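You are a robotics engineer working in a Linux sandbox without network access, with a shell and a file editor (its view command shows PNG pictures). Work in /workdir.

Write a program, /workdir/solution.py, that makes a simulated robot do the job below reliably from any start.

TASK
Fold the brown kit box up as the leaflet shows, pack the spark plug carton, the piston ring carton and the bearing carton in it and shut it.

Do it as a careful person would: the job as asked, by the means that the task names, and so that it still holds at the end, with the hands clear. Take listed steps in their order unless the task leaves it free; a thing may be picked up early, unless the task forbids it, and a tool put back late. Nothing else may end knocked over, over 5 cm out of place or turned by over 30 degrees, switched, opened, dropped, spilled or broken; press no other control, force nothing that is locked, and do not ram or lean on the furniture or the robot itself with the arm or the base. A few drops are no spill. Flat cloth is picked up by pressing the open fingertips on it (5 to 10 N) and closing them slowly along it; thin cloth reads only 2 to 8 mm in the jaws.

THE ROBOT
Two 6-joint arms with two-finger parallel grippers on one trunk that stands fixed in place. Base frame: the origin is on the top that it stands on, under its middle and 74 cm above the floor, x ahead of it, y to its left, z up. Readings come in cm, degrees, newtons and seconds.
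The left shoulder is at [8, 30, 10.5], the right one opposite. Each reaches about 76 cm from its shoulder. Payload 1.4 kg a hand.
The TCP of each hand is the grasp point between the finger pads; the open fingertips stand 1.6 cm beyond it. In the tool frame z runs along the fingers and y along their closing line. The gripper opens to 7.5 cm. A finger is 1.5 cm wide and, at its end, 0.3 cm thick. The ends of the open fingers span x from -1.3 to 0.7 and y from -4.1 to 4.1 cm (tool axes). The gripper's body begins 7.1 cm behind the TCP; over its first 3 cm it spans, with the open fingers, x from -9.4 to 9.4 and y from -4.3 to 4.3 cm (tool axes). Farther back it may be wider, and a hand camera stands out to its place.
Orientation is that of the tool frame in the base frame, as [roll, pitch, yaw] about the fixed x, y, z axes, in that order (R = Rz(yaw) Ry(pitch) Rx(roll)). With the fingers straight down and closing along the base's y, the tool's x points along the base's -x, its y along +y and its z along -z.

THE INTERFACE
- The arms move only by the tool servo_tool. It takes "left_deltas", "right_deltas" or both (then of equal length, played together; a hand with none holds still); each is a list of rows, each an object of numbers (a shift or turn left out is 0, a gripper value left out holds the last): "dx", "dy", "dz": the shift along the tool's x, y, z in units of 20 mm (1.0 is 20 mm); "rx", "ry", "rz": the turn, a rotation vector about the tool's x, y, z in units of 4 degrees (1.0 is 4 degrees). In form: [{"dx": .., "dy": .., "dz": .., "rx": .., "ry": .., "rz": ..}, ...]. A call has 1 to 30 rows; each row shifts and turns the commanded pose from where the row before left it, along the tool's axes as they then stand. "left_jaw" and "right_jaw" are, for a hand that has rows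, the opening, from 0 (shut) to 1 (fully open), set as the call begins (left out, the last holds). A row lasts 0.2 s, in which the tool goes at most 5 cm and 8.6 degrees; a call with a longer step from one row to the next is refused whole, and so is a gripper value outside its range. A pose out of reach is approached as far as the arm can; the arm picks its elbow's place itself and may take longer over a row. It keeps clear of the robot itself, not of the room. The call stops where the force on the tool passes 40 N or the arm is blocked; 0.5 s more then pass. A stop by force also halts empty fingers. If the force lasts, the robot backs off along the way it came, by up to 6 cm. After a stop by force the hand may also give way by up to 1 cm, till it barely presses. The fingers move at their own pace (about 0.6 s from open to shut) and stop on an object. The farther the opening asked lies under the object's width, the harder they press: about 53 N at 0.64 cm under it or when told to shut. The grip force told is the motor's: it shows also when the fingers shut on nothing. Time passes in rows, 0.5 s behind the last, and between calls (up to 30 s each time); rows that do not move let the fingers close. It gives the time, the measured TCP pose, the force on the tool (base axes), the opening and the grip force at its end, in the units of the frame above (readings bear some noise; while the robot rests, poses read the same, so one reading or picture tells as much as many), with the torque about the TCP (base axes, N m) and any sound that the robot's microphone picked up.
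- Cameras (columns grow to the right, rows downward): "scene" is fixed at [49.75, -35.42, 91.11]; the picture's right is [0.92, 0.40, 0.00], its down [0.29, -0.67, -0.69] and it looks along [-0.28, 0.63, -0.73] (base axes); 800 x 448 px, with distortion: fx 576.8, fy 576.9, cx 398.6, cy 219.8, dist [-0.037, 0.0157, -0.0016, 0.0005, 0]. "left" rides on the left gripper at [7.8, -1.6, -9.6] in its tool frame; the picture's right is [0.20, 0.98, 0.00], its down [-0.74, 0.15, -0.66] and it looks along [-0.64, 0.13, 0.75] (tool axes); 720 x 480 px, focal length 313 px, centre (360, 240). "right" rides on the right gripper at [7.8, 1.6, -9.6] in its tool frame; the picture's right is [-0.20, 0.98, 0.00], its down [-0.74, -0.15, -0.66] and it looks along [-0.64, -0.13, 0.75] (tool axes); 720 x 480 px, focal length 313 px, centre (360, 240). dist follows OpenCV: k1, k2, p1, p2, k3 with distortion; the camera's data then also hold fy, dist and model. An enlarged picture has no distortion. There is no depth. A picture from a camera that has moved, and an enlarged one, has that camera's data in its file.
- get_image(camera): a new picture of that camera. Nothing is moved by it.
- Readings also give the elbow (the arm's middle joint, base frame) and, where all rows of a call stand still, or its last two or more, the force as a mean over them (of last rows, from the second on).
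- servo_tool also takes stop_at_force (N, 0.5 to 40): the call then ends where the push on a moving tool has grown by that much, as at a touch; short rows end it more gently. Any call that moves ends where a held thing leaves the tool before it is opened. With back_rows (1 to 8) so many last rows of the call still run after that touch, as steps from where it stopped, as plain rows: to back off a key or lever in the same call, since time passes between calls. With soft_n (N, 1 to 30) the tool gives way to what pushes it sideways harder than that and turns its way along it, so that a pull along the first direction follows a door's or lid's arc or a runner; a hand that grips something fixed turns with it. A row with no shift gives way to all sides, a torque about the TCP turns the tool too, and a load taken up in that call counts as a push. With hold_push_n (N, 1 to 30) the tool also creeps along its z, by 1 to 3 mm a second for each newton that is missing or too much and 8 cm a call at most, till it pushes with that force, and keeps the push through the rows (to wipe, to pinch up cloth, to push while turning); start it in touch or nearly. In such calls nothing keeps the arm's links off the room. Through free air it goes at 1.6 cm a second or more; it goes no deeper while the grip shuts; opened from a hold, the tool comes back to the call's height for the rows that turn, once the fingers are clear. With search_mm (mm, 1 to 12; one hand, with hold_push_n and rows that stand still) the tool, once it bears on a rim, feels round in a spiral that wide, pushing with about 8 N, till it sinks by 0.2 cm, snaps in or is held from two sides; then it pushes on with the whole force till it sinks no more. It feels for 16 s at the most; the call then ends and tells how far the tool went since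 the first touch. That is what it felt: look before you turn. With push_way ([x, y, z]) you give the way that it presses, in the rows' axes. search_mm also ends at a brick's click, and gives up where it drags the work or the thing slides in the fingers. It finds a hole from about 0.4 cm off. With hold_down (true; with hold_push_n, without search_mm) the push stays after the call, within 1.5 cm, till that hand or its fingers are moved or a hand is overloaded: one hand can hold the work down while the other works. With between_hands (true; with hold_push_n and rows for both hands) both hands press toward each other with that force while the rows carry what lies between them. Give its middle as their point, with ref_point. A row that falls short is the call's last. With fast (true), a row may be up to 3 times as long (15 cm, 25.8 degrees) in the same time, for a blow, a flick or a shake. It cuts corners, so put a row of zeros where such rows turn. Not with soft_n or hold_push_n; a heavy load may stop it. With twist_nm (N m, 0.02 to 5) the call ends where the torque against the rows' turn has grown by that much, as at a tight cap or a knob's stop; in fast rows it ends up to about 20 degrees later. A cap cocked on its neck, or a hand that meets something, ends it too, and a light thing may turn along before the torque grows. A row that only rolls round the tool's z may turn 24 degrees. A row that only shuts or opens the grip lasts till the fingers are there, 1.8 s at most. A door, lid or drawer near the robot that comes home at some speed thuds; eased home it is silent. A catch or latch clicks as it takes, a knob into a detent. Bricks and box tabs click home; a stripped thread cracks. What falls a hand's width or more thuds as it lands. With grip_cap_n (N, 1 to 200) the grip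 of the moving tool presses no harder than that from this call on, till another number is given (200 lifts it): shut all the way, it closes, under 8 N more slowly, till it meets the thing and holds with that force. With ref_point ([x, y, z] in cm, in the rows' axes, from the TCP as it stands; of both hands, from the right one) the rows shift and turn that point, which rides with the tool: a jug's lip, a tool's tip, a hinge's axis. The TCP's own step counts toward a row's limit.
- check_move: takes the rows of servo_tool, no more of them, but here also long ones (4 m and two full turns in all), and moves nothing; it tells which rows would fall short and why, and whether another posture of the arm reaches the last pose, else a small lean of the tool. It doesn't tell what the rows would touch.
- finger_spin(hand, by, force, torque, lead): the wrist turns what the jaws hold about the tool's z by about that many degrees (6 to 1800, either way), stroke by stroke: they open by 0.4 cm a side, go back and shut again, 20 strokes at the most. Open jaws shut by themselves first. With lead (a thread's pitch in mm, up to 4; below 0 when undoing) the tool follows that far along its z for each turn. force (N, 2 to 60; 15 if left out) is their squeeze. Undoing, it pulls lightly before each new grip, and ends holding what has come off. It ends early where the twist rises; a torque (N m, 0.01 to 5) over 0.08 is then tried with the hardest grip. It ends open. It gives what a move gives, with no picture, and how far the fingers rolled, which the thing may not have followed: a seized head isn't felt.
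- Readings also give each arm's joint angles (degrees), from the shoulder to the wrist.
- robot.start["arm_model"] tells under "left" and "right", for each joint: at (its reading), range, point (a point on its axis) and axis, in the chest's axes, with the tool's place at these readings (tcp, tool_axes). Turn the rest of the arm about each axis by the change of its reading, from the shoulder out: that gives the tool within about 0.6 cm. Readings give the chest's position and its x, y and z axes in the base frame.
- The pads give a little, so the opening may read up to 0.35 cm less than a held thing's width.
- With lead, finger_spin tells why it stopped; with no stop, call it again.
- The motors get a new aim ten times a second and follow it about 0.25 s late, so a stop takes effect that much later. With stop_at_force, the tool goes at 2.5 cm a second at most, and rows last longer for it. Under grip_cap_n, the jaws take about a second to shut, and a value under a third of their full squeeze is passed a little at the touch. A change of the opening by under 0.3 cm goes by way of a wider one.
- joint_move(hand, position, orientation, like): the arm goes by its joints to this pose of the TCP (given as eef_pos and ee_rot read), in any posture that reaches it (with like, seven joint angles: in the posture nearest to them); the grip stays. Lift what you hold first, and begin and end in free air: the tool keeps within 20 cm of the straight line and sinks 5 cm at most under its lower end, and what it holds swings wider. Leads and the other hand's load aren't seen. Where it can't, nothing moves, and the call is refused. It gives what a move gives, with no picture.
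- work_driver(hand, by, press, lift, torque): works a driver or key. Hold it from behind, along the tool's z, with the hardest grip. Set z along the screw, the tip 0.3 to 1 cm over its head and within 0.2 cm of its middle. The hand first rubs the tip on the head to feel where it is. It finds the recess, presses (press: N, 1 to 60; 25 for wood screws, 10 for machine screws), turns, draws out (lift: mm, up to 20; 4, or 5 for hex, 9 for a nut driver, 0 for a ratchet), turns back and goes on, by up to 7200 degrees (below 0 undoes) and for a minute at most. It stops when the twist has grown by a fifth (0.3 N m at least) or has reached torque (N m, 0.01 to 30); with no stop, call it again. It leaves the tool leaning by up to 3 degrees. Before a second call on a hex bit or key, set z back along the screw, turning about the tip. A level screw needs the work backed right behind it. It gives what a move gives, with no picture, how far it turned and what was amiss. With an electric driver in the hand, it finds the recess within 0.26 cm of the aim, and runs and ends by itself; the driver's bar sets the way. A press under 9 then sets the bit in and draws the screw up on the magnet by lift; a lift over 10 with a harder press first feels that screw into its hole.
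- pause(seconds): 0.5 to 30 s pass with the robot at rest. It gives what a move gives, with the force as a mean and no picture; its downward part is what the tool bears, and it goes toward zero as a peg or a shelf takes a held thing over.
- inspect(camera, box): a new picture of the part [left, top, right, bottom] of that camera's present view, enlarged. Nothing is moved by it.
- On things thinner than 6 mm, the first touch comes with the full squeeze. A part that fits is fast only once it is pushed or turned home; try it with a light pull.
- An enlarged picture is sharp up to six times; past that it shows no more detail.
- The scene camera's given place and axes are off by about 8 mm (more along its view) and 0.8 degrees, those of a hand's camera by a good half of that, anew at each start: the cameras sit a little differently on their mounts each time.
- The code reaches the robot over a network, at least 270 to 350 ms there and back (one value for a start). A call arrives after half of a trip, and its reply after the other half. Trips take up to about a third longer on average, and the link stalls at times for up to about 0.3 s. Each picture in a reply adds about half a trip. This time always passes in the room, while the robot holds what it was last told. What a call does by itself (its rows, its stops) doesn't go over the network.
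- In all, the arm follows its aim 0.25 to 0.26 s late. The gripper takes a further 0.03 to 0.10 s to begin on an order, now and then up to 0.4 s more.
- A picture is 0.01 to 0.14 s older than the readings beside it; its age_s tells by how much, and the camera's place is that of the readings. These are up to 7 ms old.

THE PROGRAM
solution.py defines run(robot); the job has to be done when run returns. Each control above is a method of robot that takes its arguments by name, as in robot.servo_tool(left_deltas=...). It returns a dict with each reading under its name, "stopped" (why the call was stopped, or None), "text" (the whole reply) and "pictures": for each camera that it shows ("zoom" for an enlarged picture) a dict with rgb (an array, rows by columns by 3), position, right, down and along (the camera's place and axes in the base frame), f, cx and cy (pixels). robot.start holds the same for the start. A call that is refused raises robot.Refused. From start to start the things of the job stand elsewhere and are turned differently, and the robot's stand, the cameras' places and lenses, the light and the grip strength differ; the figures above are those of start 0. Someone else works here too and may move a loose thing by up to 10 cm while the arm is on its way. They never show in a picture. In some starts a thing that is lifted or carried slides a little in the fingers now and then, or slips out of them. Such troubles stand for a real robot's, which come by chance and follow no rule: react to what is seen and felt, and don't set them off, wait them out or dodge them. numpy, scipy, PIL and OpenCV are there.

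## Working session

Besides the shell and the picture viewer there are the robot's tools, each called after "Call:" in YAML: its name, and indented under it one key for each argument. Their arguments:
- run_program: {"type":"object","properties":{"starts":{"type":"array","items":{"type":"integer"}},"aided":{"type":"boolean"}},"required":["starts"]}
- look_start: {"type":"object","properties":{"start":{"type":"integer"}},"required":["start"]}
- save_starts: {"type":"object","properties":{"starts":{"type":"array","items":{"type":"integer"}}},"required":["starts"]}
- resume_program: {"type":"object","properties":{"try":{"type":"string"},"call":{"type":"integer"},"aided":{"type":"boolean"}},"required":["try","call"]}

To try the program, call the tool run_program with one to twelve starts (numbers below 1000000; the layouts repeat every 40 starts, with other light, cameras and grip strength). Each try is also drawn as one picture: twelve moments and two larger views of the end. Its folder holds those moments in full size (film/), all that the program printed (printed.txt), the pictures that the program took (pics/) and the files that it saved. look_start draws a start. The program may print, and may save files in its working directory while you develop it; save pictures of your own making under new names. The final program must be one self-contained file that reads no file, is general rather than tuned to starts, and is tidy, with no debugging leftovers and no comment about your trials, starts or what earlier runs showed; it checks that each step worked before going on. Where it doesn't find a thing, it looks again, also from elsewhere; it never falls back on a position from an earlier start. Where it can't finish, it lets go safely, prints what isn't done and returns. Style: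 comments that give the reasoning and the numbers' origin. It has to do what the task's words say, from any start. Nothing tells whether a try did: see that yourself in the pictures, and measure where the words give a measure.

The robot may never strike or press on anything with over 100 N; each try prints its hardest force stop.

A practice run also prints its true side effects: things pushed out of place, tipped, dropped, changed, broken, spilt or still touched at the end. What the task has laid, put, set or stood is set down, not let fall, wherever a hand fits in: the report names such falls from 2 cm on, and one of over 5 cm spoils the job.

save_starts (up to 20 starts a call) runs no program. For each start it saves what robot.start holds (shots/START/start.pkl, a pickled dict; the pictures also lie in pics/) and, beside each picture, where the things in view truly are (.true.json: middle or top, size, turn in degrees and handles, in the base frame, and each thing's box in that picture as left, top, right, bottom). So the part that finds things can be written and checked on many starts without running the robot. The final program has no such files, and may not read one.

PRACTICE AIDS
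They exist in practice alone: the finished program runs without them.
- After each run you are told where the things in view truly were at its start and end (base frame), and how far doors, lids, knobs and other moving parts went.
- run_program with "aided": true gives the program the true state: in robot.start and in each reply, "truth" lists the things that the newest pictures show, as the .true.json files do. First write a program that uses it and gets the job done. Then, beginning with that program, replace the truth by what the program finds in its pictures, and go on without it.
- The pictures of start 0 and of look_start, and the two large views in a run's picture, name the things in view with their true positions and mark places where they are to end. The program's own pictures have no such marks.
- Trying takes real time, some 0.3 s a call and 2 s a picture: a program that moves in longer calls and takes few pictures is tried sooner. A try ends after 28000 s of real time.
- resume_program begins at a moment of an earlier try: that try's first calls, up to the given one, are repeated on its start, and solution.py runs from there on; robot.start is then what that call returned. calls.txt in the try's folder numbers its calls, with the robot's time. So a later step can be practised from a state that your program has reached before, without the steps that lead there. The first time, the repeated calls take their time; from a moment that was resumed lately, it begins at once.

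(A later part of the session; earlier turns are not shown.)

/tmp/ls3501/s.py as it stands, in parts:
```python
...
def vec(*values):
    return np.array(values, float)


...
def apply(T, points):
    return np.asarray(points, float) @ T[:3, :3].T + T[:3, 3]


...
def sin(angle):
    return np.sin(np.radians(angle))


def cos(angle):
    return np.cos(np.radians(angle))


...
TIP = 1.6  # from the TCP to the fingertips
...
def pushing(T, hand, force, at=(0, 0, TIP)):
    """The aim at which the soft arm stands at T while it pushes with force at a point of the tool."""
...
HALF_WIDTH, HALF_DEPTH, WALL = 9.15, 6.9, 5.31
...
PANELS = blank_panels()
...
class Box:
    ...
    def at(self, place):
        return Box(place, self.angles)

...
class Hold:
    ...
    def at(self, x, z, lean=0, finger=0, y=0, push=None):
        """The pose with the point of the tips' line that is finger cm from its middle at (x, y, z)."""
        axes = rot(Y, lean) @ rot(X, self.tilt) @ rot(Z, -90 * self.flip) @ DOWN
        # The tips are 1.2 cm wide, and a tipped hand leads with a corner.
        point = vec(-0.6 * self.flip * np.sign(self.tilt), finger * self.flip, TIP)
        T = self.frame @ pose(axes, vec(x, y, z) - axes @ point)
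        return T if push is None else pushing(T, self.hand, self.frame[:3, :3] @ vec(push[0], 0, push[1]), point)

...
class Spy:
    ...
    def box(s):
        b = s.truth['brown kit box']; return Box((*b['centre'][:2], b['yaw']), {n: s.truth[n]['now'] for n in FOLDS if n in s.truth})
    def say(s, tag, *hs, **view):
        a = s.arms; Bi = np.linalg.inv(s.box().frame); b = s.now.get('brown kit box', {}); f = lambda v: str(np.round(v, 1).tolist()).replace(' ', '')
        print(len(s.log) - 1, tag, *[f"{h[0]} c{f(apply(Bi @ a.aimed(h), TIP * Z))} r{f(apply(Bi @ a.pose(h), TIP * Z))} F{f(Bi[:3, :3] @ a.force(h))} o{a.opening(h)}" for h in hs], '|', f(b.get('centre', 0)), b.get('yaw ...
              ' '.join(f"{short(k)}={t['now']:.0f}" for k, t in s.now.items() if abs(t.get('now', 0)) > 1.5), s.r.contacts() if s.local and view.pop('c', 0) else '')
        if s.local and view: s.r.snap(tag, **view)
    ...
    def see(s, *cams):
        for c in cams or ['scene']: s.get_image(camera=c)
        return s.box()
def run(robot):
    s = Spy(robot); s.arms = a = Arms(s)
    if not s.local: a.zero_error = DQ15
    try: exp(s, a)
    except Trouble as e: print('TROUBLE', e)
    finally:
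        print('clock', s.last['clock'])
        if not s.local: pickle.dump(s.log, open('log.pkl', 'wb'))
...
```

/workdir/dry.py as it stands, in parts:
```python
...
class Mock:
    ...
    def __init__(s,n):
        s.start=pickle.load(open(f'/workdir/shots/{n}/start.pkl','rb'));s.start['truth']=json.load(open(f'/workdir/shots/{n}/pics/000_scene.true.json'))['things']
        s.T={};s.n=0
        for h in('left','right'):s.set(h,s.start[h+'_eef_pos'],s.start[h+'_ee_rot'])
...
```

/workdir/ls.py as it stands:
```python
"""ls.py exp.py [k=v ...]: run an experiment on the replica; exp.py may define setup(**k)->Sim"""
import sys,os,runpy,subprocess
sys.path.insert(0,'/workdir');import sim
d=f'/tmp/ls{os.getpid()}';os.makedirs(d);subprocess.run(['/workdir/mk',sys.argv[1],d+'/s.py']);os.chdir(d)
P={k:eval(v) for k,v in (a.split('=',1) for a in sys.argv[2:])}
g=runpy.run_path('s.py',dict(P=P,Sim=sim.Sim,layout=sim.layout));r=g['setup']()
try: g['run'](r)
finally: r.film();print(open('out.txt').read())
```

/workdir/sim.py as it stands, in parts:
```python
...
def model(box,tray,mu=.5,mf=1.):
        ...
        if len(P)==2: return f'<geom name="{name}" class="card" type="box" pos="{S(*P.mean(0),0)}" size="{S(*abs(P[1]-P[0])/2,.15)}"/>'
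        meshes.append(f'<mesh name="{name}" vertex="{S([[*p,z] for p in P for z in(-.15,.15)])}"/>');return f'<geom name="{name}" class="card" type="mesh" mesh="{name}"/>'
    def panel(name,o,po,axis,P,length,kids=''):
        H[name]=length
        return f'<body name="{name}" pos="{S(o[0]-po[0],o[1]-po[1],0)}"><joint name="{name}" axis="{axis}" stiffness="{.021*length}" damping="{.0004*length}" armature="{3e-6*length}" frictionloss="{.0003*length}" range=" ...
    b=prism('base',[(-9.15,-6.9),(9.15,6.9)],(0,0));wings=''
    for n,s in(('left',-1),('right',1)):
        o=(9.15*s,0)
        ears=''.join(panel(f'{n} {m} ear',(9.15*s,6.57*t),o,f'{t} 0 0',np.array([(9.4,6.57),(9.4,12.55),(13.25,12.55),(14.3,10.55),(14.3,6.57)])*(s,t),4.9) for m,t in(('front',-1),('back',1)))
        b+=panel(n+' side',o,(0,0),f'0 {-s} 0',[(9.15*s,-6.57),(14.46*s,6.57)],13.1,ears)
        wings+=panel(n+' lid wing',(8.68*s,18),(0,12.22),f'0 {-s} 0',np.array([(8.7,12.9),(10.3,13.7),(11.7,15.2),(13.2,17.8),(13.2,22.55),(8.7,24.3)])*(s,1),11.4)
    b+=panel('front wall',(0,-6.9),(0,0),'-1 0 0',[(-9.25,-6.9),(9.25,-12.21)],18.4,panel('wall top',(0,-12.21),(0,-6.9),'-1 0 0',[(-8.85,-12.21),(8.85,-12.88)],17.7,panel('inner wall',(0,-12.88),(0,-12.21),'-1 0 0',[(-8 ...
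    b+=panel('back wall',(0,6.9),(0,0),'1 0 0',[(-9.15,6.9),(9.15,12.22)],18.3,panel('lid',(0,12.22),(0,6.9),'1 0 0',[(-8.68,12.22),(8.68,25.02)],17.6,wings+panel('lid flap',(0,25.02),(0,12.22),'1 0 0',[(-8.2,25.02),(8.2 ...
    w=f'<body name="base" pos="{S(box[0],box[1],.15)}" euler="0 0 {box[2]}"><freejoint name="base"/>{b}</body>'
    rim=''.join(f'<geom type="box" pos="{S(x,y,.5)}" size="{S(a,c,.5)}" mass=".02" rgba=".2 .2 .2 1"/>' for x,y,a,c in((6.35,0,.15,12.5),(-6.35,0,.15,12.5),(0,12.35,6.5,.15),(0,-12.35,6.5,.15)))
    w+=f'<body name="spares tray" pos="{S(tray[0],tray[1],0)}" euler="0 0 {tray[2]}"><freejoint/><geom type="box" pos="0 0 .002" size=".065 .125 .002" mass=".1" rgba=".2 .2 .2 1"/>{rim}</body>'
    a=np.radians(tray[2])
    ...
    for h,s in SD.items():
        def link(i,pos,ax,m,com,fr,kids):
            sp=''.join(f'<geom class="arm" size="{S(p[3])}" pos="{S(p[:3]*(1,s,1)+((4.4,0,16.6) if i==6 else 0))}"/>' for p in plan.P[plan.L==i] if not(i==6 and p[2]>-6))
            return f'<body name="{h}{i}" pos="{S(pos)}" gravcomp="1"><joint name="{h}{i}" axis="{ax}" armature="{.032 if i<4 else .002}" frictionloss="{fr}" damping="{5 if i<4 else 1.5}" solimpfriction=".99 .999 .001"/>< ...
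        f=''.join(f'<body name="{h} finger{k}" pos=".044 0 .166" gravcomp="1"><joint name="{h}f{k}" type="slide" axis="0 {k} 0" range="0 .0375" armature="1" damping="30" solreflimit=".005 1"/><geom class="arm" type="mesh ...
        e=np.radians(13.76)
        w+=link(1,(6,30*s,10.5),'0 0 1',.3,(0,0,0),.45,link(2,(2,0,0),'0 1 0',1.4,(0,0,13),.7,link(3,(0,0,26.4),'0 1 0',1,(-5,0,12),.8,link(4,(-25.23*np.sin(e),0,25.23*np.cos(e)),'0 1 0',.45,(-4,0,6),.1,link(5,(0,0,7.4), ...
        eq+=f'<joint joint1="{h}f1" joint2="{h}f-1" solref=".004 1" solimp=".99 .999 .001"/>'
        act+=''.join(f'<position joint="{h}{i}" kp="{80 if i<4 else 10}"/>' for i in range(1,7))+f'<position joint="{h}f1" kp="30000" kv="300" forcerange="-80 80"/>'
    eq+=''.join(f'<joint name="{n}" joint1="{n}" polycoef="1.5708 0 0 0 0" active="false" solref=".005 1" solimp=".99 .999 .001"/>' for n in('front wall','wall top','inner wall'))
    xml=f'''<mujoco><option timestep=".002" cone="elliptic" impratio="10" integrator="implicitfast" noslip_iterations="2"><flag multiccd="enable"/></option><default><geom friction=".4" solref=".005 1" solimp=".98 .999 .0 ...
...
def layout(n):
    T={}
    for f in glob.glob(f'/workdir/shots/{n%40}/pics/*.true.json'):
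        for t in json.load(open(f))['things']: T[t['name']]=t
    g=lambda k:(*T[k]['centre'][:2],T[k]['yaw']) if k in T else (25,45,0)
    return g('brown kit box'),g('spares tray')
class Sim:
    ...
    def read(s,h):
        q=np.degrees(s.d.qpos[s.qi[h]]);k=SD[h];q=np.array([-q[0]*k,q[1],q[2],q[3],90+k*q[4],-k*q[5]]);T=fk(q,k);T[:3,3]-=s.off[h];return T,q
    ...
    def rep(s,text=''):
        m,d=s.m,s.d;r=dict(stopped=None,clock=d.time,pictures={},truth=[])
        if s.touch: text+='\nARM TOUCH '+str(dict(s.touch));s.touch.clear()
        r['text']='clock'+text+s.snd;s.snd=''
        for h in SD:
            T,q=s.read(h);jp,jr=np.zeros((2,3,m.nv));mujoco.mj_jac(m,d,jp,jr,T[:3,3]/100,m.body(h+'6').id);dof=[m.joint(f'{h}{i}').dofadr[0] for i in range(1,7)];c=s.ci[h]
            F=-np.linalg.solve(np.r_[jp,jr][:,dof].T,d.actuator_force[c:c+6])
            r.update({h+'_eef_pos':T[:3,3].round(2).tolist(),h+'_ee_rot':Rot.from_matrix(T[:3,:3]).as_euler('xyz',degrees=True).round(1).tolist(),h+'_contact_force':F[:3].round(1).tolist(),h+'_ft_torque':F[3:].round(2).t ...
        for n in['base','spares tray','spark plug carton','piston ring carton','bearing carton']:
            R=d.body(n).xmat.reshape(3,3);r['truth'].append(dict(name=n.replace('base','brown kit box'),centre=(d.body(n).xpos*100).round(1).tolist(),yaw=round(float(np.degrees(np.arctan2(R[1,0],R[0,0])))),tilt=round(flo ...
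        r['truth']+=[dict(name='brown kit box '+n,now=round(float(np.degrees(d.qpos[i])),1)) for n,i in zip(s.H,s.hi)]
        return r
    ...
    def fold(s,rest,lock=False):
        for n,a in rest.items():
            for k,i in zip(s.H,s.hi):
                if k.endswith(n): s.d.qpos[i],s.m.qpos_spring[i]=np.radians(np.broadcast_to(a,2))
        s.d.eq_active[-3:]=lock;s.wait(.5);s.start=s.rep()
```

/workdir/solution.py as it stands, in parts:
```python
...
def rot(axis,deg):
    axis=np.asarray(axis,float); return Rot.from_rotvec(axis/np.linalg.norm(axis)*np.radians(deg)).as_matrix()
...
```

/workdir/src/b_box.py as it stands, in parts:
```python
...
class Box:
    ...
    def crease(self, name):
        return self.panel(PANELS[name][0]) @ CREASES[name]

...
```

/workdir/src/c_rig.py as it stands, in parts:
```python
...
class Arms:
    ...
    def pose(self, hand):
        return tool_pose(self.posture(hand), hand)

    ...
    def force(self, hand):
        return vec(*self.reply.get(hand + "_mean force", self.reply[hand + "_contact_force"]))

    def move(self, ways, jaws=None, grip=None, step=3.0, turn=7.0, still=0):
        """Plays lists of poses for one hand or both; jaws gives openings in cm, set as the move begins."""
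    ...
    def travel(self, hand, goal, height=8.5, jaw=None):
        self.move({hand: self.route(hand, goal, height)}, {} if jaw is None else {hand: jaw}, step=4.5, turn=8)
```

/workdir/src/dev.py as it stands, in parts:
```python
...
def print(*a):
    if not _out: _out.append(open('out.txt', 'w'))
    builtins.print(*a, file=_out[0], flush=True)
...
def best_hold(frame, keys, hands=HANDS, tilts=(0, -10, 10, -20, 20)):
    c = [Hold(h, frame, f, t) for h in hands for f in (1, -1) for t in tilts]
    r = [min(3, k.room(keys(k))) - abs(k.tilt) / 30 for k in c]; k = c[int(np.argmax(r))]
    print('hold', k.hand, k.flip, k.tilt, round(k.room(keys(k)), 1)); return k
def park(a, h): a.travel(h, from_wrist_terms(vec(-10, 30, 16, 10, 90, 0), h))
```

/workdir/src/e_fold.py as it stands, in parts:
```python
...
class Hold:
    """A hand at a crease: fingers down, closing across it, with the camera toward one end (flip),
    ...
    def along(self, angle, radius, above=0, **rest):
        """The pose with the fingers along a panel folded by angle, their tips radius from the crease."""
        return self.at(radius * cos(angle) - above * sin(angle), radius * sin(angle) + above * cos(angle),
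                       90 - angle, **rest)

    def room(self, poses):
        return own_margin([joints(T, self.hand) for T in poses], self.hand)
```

```bash
cd /workdir; cat > lb.py <<'EOF'
"""lb.py exp.py k=[values] ...: sweep on the replica, prints lines starting with RES (and TROUBLE)"""
import sys,os,runpy,subprocess,itertools,multiprocessing as mp
os.environ['OMP_NUM_THREADS']=os.environ['OPENBLAS_NUM_THREADS']='1'
sys.path.insert(0,'/workdir');import sim
S=f'/tmp/lb{os.getpid()}.py';subprocess.run(['/workdir/mk',sys.argv[1],S])
G={k:(lambda v:list(v) if isinstance(v,(list,range)) else [v])(eval(v)) for k,v in (a.split('=',1) for a in sys.argv[2:])}
seeds=G.pop('seed',[0])
def one(P):
    d=f'/tmp/ls{os.getpid()}';os.makedirs(d,exist_ok=True);os.chdir(d)
    g=runpy.run_path(S,dict(P=P,Sim=sim.Sim,layout=sim.layout));r=g['setup']();r.snap=lambda *a,**k:0;g['run'](r)
    t=open('out.txt').read()
    return ' '.join(l.replace('RES ','') for l in t.split('\n') if l.startswith(('RES','TROUBLE')))+('*' if 'ARM TOUCH' in t else '')
C=[dict(zip(G,v)) for v in itertools.product(*G.values())]
with mp.Pool(2) as p: R=p.map(one,[dict(c,seed=s) for c in C for s in seeds],1)
for i,c in enumerate(C): print(' '.join(f'{k}={v}' for k,v in c.items() if len(G[k])>1),':',' | '.join(R[i*len(seeds):(i+1)*len(seeds)]))
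EOF
cat > x/scoop.py <<'EOF'
P=globals().get('P',{})
def setup():
    r=Sim(*layout(15),err=P.get('err',0),seed=P.get('seed',0));r.fold({'right side':P.get('a0',14)});return r
def scoop(s,a,k,width,angle,top,lean=45,w=3.):
    h=k.hand;edge=width*cos(angle);high=width*sin(angle)
    depth=min(2.8,high/cos(lean));z=high-depth*cos(lean)-.1;x=edge-depth*sin(lean)-P.get('adv',.5)
    a.travel(h,k.at(edge+1.5,5,lean,w/2),jaw=w)
    a.move({h:[k.at(edge+1.5,z,lean,w/2),k.at(x,z,lean,w/2)]},step=1.5);s.say('in',h,az=-80,at=(11,0,2),dist=30,c=1)
    a.move({h:[k.at(x-P.get('adv2',.5),z+.5,lean)]},{h:0},grip=35,step=.4,still=3);s.say('grip',h,az=-80,at=(11,0,2),dist=30,c=1)
    r=P.get('r',2.6)
    a.move({h:[k.along(t,r) for t in np.linspace(90-lean,top,10)]},still=1);s.say('top',h,az=-80,at=(11,0,2),dist=30,c=1);pk=s.box().angles['right side'];F=a.force(h)[2]
    a.move({h:[k.along(t,r+.5) for t in np.linspace(top,82,6)]})
    d=apply(a.pose(h),TIP*Z)[2]
    a.move({},{h:3},still=1)
    a.move({h:[k.along(85,7.5)]});s.say('off',h,az=-80,at=(11,0,2),dist=30)
    print('RES %.0f>%.0f z%.1f F%.0f'%(pk,s.box().angles['right side'],d,F))
def exp(s,a):
    b=s.see()
    k=best_hold(b.crease('right side'),lambda k:[k.along(t,2) for t in(40,90,145)])
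    scoop(s,a,k,WALL,b.angles['right side'],146,P.get('lean',45))
EOF
python3 ls.py x/scoop.py; time python3 lb.py x/scoop.py a0=[8,14,25] lean=[35,45,55] err=.3 'seed=range(3)'
```

```text
hold right 1 -20 1.1
  ! 2 ['TIGHT right row 13 q[ 92.  31.  89.  78. 136.  43.] joint,reach,own [ 2.6 10.8 -1.8] apart 9.6']
  ! 3 ['TIGHT right row 1 q[ 92.  33.  93.  73. 136.  43.] joint,reach,own [ 3.8 11.7 -2.6] apart 9.4']
3 in r c[12.3,-0.4,1.3] r[12.3,-0.3,1.4] F[6.7,-2.9,0.8] o3.0 | [27.5,-10.7,0.1] 137  rs=15 {}
  ! 4 ['TIGHT right row 2 q[ 88.  31. 102.  61. 137.  38.] joint,reach,own [ 6.7 14.5 -0.1] apart 10.3']
4 grip r c[13.3,-0.2,0.7] r[12.1,-0.4,2.7] F[-1.7,2.7,5.6] o0.25 | [28.2,-10.5,0.1] 139  rs=40 {'right finger1/right side': 23.0, 'right finger-1/right side': 22.1}
5 top r c[6.9,0.2,1.7] r[6.7,-0.5,3.0] F[3.0,2.8,7.6] o0.65 | [27.6,-9.7,0.1] 138  rfe=-8 rbe=-8 rs=133 {'base/right front ear': 80.5, 'base/right back ear': 85.2, 'right finger1/right side': 37.6, 'right finger-1/right side': 33.2, 'front wall/right front ear': 13.6, 'back wall/right back ear': 14.5}
8 off r c[10.3,-0.4,7.8] r[10.4,-0.9,8.2] F[1.1,1.3,-2.3] o3.0 | [27.3,-10.5,0.2] 137  rs=73 
RES 133>73 z3.4 F8
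clock 16.76000000000159

a0=8 lean=35 : 32>33 z3.2 F0 | 29>31 z3.2 F1 | 17>18 z3.2 F0
a0=8 lean=45 : 75>42 z3.5 F9 | 36>37 z3.3 F0 | 16>20 z3.2 F0
a0=8 lean=55 : TROUBLE a pose was out of reach | TROUBLE a pose was out of reach | TROUBLE a pose was out of reach
a0=14 lean=35 : 131>72 z4.2 F8 | 131>71 z4.2 F8 | 130>71 z4.3 F8
a0=14 lean=45 : 132>72 z3.8 F8 | 132>72 z4.1 F8 | 130>71 z4.2 F8
a0=14 lean=55 : TROUBLE a pose was out of reach | TROUBLE a pose was out of reach | TROUBLE a pose was out of reach
a0=25 lean=35 : 137>75 z3.2 F10 | 141>79 z3.2 F4 | 138>76 z3.2 F8
a0=25 lean=45 : 136>74 z3.2 F10 | 139>77 z3.2 F8 | 137>75 z3.2 F8
a0=25 lean=55 : TROUBLE a pose was out of reach | TROUBLE a pose was out of reach | TROUBLE a pose was out of reach
real	0m42.107s
user	1m22.206s
sys	0m0.195s
```

View /workdir/v/a.png

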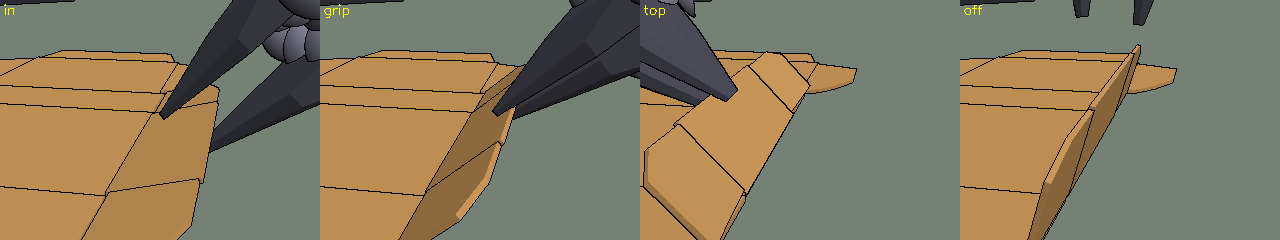

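```bash
cd /workdir
sed -i 's/(9.4,6.57),(9.4,12.55),(13.25,12.55),(14.3,10.55),(14.3,6.57)\]/(10,6.57),(9.4,7.3),(9.4,12.55),(13.25,12.55),(14.3,10.55),(14.3,6.57)]/' sim.py
cat > x/lib.py <<'EOF'
P=globals().get('P',{})
def pin(s,a,b,h,y,lean,press=20,x=0):
    """closed fingers on the card at box y, leaning toward +y by lean; plates in the y-z plane"""
    c=[Hold(h,b.frame,f,-lean) for f in(1,-1)];k=max(c,key=lambda k:k.room([k.at(x,.3,y=y)]))
    a.travel(h,k.at(x,7,y=y),jaw=0.5);a.move({h:[k.at(x,.4,y=y)]},step=2);a.move({h:[k.at(x,.1,y=y,push=(0,-press))]},step=1.5);return k
def unpin(a,k,y,x=0): a.move({k.hand:[k.at(x,.3,y=y),k.at(x,8,y=y)]})
def wipe(s,a,b,h,name,top=150,tilt=35,r=4.3):
    sx=1 if 'right' in name else -1;e=1 if 'back' in name else -1
    side=b.angles[PANELS[name][0]];lean=sx*(90-side)*.5
    c=[Hold(h,b.frame,f,-e*tilt) for f in(1,-1)];k=max(c,key=lambda k:k.room([k.at(9*sx,3,y=6*e)]))
    z=2.6;x0=9.15+z*cos(side)*.5
    def at(t,w,z=z,f=0,r=r):
        T=k.at(sx*(x0-r*sin(t)+.8*max(cos(t),0)),z,lean,-sx*w/2,e*(6.57+r*cos(t)+1.1))
        return pushing(T,h,b.frame[:3,:3]@vec(-sx*cos(t),-e*sin(t),0)*f)
    w=6.5;V=dict(az=90*e-60*sx*e,el=50,at=(8*sx,6*e,3),dist=35,c=1)
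    a.travel(h,at(-15,w,8),jaw=w);a.move({h:[at(-15,w)]});s.say('ear0',h,**V)
    a.move({h:[at(t,w,f=1+t/90) for t in range(0,91,15)]},step=1.5);s.say('ear90',h,**V)
    a.move({h:[at(t,w,f=2.5) for t in np.linspace(105,top,4)]},step=1.5);s.say('top',h,**V)
    a.move({h:[at(t,w) for t in(120,90,60)]+[at(60,w,8)]});s.say('off',h,**V)
def tip_over(s,a,b,h,name,by=40):
    e=1 if 'back' in name else -1;C=b.crease(name)
    def keys(k,ang): return [C@pose(rot(Y,t))@np.linalg.inv(C)@k.along(ang,2.3) for t in np.linspace(0,by,6)]
    c=[(Hold(h,b.crease(n),f,t),b.angles[n]) for n in('left side','right side') for f in(1,-1) for t in(0,-15,15)]
    k,ang=max(c,key=lambda c:min(3,c[0].room(keys(*c)))-abs(c[0].tilt)/30)
    a.travel(h,k.along(ang,8),jaw=3.5);a.move({h:[k.along(ang,2.3)]});a.move({},{h:0},grip=50,still=3)
    a.move({h:keys(k,ang)});s.say('tilt',h,az=0,dist=70,c=1);a.move({h:keys(k,ang)[::-1]});a.move({},{h:3},still=1);a.move({h:[k.along(ang,8)]});s.say('tilted',h,az=0,dist=70)
EOF
cat > x/ear.py <<'EOF'
def setup():
    r=Sim((28,0,0),(30,60,0),err=P.get('err',0),seed=P.get('seed',0));r.fold({'side':76});return r
def exp(s,a):
    b=s.see();k=pin(s,a,b,'left',14,20)
    for n in('left front ear','right front ear'): wipe(s,a,s.see(),'right',n,P.get('top',160))
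    unpin(a,k,14);park(a,'left')
    tip_over(s,a,s.see(),'right','front wall')
EOF
sed -i 's#src/dev.py \$1#src/dev.py x/lib.py $1#' mk; python3 ls.py x/ear.py
```

```text
  ! 6 ['TIGHT right row 17 q[ 66. -45. 144.  45.  82. -24.] joint,reach,own [ 7.7 29.9 -1.5] apart 22.2']
  ! 7 ['TIGHT right row 0 q[ 66. -45. 150.  39.  82. -24.] joint,reach,own [ 6.2 32.5 -2.4] apart 21.6']
7 ear0 r c[-14.6,-11.3,2.5] r[-14.8,-11.8,2.3] F[1.5,-4.8,3.3] o6.5 | [28.0,-0.0,0.2] 0  ls=76 rs=76 {'left finger1/lid': 22.9, 'left finger-1/lid': 3.3}
  ! 8 ['TIGHT right row 0 q[ 64. -42. 156.  32.  81. -26.] joint,reach,own [ 4.9 34.7 -1.6] apart 20.3']
8 ear90 r c[-8.2,-6.0,3.3] r[-8.5,-7.1,2.6] F[-1.8,-7.9,0.2] o6.5 | [28.0,-0.0,0.2] 0  lfe=96 ls=87 rs=76 {'left front ear/right finger-1': 2.2, 'left finger1/lid': 22.8, 'left finger-1/lid': 3.4}
9 top r c[-12.4,-2.8,2.5] r[-11.4,-3.5,2.5] F[1.7,-8.2,2.6] o6.51 | [28.0,-0.0,0.1] 0  lfe=155 ls=72 rs=76 {'left front ear/right finger-1': 3.0, 'left finger1/lid': 22.7, 'left finger-1/lid': 3.6}
10 off r c[-9.4,-9.3,7.9] r[-9.1,-8.8,8.5] F[-1.7,3.4,-2.5] o6.5 | [28.0,-0.0,0.2] 0  lfe=87 ls=77 rs=76 {'left finger1/lid': 22.6, 'left finger-1/lid': 3.6}
13 ear0 r c[14.6,-11.3,2.5] r[14.2,-11.7,2.1] F[3.5,-0.7,2.0] o6.5 | [28.0,-0.0,0.2] 0  lfe=87 ls=77 rs=77 {'left finger1/lid': 22.4, 'left finger-1/lid': 3.8}
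14 ear90 r c[8.6,-6.2,3.0] r[8.7,-7.0,3.0] F[6.3,-1.6,1.8] o6.5 | [28.0,-0.0,0.2] 0  lfe=87 ls=77 rfe=96 rs=86 {'right finger1/right front ear': 2.3, 'left finger1/lid': 21.6, 'left finger-1/lid': 3.4}
15 top r c[13.0,-2.6,3.1] r[12.1,-3.7,2.9] F[-7.8,-6.0,0.6] o6.51 | [28.1,-0.0,0.1] 0  lfe=87 ls=77 rfe=158 rs=68 {'right finger1/right front ear': 3.3, 'left finger1/lid': 22.1, 'left finger-1/lid': 4.0}
16 off r c[9.3,-9.3,7.9] r[9.9,-9.2,8.5] F[-2.5,-0.1,-2.3] o6.5 | [28.1,-0.0,0.1] 0  lfe=87 ls=77 rfe=89 rs=77 {'left finger1/lid': 22.2, 'left finger-1/lid': 4.0}
23 tilt r c[-9.2,-0.1,6.3] r[-9.2,-0.5,6.1] F[0.7,4.0,2.2] o0.03 | [27.6,-3.3,5.9] -2 32 lfe=86 ls=77 rfe=88 rs=76 iw=6 wt=7 fw=15 lid=-2 bw=-4 {'left side/right finger1': 3.3, 'left side/right finger-1': 7.6}
26 tilted r c[-10.6,-0.1,7.9] r[-10.4,0.5,8.3] F[0.9,-2.7,-2.1] o3.0 | [27.7,-0.1,0.2] -1  lfe=86 ls=77 rfe=88 rs=76 
clock 44.56000000000849
```

View /workdir/v/a.png

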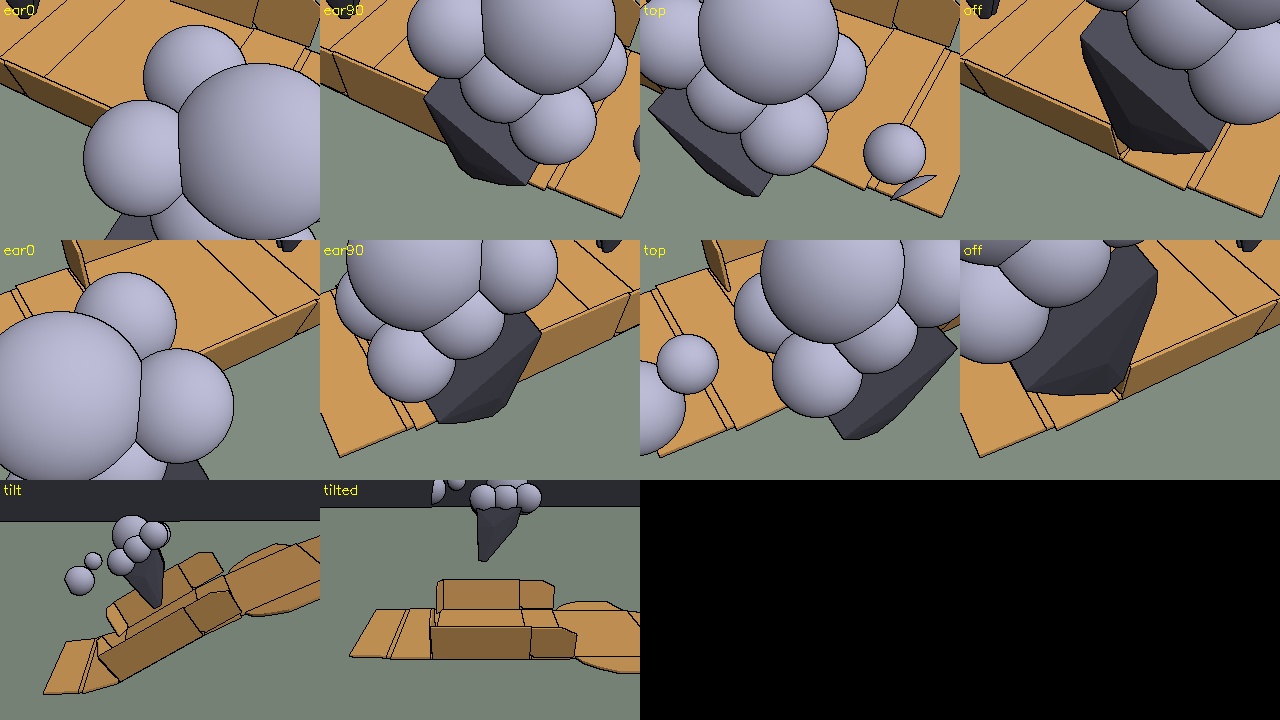

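```bash
cd /workdir; cat > top.py <<'EOF'
import pickle,numpy as np,cv2,sys
from sim import layout
k=1.9;xs=np.arange(68,-12,-1/k);ys=np.arange(80,-80,-1/k);P=np.stack([*np.meshgrid(xs,ys,indexing='ij')],-1);P=np.dstack([P,0*P[...,0]])
out=[]
for n in range(40):
    st=pickle.load(open(f'shots/{n}/start.pkl','rb'));im=np.zeros(P.shape,'u1')
    for nm in('left','right','scene'):
        c=st['pictures'][nm];d=P-c['position'];z=d@c['along'];u=(d@c['right']/z*c['f']+c['cx']).astype('f4');v=(d@c['down']/z*c['f']+c['cy']).astype('f4')
        H,W=c['rgb'].shape[:2];ok=(z>0)&(u>0)&(u<W-1)&(v>0)&(v<(H-1 if nm=='scene' else 300));im[ok]=cv2.remap(cv2.GaussianBlur(c['rgb'],(0,0),1.2),u,v,1)[ok][:,::-1]
    cv2.putText(im,str(n),(2,14),0,.5,(0,255,255),1)
    for x,y in((6,30),(6,-30),(28,0),(28,45),(28,-45)): cv2.circle(im,(int((80-y)*k),int((68-x)*k)),2,(0,0,255),-1)
    im[-1]=im[:,-1]=255;out.append(im)
cv2.imwrite('v/a.png',np.vstack([np.hstack(out[i:i+5]) for i in range(0,40,5)]))
print(' '.join(f"{n}:{[round(v) for v in layout(n)[0]]}{[round(v) for v in layout(n)[1]]}".replace(' ','') for n in range(40)))
EOF
python3 top.py
```

```text
0:[22,23,112][23,55,41] 1:[16,-7,103][24,30,-151] 2:[20,-7,59][30,23,155] 3:[21,-16,85][29,12,97] 4:[24,-35,97][27,4,-110] 5:[15,4,-75][29,-20,87] 6:[26,-37,63][25,45,0] 7:[16,7,-94][24,-27,7] 8:[19,13,-59][24,-14,87] 9:[20,-5,58][27,19,-90] 10:[17,8,-88][27,-25,-130] 11:[26,-38,-160][25,6,53] 12:[25,-20,105][29,14,104] 13:[22,-7,92][31,29,4] 14:[18,47,-12][21,6,-3] 15:[27,-10,138][32,26,13] 16:[22,-20,95][18,14,96] 17:[21,-2,-163][29,32,-134] 18:[22,-22,108][24,11,-56] 19:[26,-1,-164][24,37,-170] 20:[29,12,-149][25,45,0] 21:[20,4,-129][27,-34,0] 22:[18,6,-82][25,-33,-12] 23:[20,-15,93][20,12,-84] 24:[16,4,-114][28,-24,80] 25:[24,-22,102][15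,14,-95] 26:[20,-12,155][24,23,180] 27:[22,-22,72][22,8,-119] 28:[22,-39,-175][18,7,-159] 29:[23,-9,74][29,23,-137] 30:[20,-9,70][24,18,-84] 31:[22,-49,144][18,-3,16] 32:[30,-31,-165][25,45,0] 33:[18,10,-77][24,-28,-171] 34:[27,-27,-156][30,22,-91] 35:[16,47,176][27,5,20] 36:[22,-20,95][27,9,6] 37:[25,-26,163][24,15,-78] 38:[18,-6,104][26,25,167] 39:[21,-5,125][30,29,-165]
```

View /workdir/v/a.png

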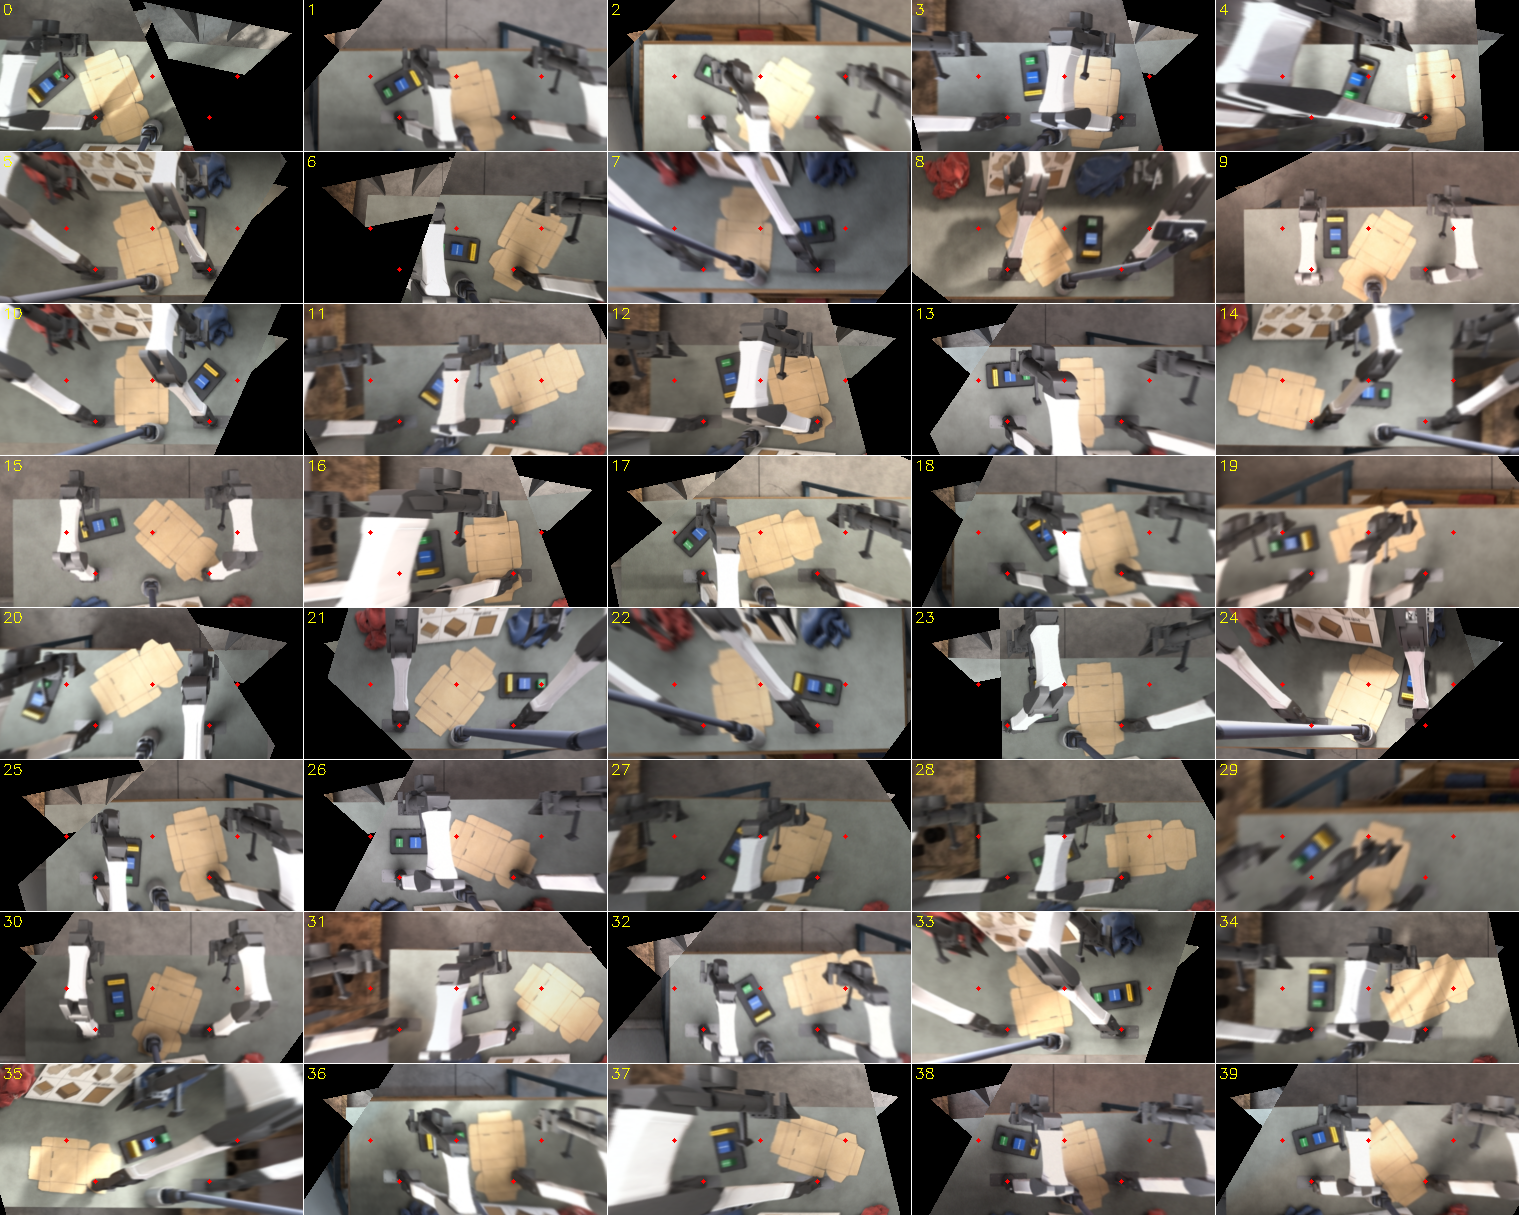

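```bash
cd /workdir
cat > st.py <<'EOF'
import subprocess,sys
exec(subprocess.run('cat src/[a-e]_*.py',shell=True,capture_output=True,text=True).stdout)
def side(n):
    def f(b): return max((min(3,k.room([k.along(50,4.5),k.along(90,2.6),k.along(146,2.6)]))-abs(t)/40,h[0]) for h in HANDS for fl in(1,-1) for t in(0,-15,15,-30,30) for k in[Hold(h,b.crease(n),fl,t)])
    return f
def ears(e,tilt):
    h='left' if e>0 else 'right'
    def f(b): return min(max(k.room([k.at(sx*11.5,z,0,-sx*3.25,e*12) for z in(2.6,8)]+[k.at(sx*5,2.6,0,-sx*3.25,e*7.5),k.at(sx*8.5,2.6,0,-sx*3.25,e*3)]) for fl in(1,-1) for k in[Hold(h,b.frame,fl,-e*tilt)]) for sx in(1,-1)),' '
    return f
def show(name,f,xs=(25,30),ys=(-6,0,6),yaws=(-45,-30,-15,0,15,30,45)):
    print(name,yaws)
    for x in xs:
        for y in ys: print(f'{x:3}{y:4}',' '.join('%5.1f%s'%f(Box((x,y,w))) for w in yaws))
if __name__=='__main__':
    show('near',side('left side'));show('far',side('right side'));show('fe35',ears(-1,35),(28,31));show('fe25',ears(-1,25),(28,31))
EOF
python3 st.py
```

```text
near (-45, -30, -15, 0, 15, 30, 45)
 25  -6  -2.2r  -1.3r  -2.0r  -1.6r  -1.0r  -0.9l  -1.1l
 25   0  -1.9r  -1.7r  -1.2l  -3.7r  -1.2r  -1.7l  -1.9l
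 25   6  -1.1r  -0.9r  -1.0l  -1.6l  -2.0l  -1.3l  -2.2l
 30  -6   0.9r   1.7r  -0.5r   0.3r   0.5l   1.7l   1.3l
 30   0   0.8r   0.3r   0.6r  -0.0l   0.6l   0.3l   0.8l
 30   6   1.3r   1.7r   0.5r   0.3l  -0.5l   1.7l   0.9l
far (-45, -30, -15, 0, 15, 30, 45)
 25  -6   2.6r   2.2r   0.9r  -1.0r   2.2l   2.3l   2.6l
 25   0   2.6r   2.2r   2.1r  -2.7r   2.1l   2.2l   2.6l
 25   6   2.6r   2.3r   2.2r  -1.0l   0.9l   2.2l   2.6l
 30  -6   2.6r   2.2r  -2.7r  -4.4r  -3.0l   2.2l   2.6l
 30   0   2.6r   2.2r  -2.7r  -4.6r  -2.7l   2.2l   2.6l
 30   6   2.6r   2.2r  -3.0r  -4.4l  -2.7l   2.2l   2.6l
fe35 (-45, -30, -15, 0, 15, 30, 45)
 28  -6  -0.9    2.0   -5.1   -3.0    1.0   -2.9   -6.0 
 28   0  -1.5   -0.8    0.6   -2.1    3.6   -4.1   -5.0 
 28   6  -5.0   -0.8    0.4    2.5    2.7   -2.8   -4.0 
 31  -6   2.1    1.5   -4.8   -0.3    1.0   -5.1   -5.9 
 31   0  -0.7    1.9    0.7    0.4    2.2   -4.0   -5.0 
 31   6  -6.0    1.6    3.2    4.2    2.4   -2.9   -4.0 
fe25 (-45, -30, -15, 0, 15, 30, 45)
 28  -6  -0.0    2.7   -4.1   -3.2    1.6   -1.5   -5.0 
 28   0  -0.9   -0.5    1.7   -1.3    3.4   -3.7   -4.2 
 28   6  -4.1    0.3    0.5    3.6    1.7   -2.7   -3.4 
 31  -6   2.8    2.4   -3.6   -0.4    1.3   -4.4   -4.9 
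 31   0  -0.7    2.4    1.9    1.0    1.7   -3.6   -4.2 
 31   6  -3.8    1.4    3.4    4.2    1.3   -2.7   -3.4 
```

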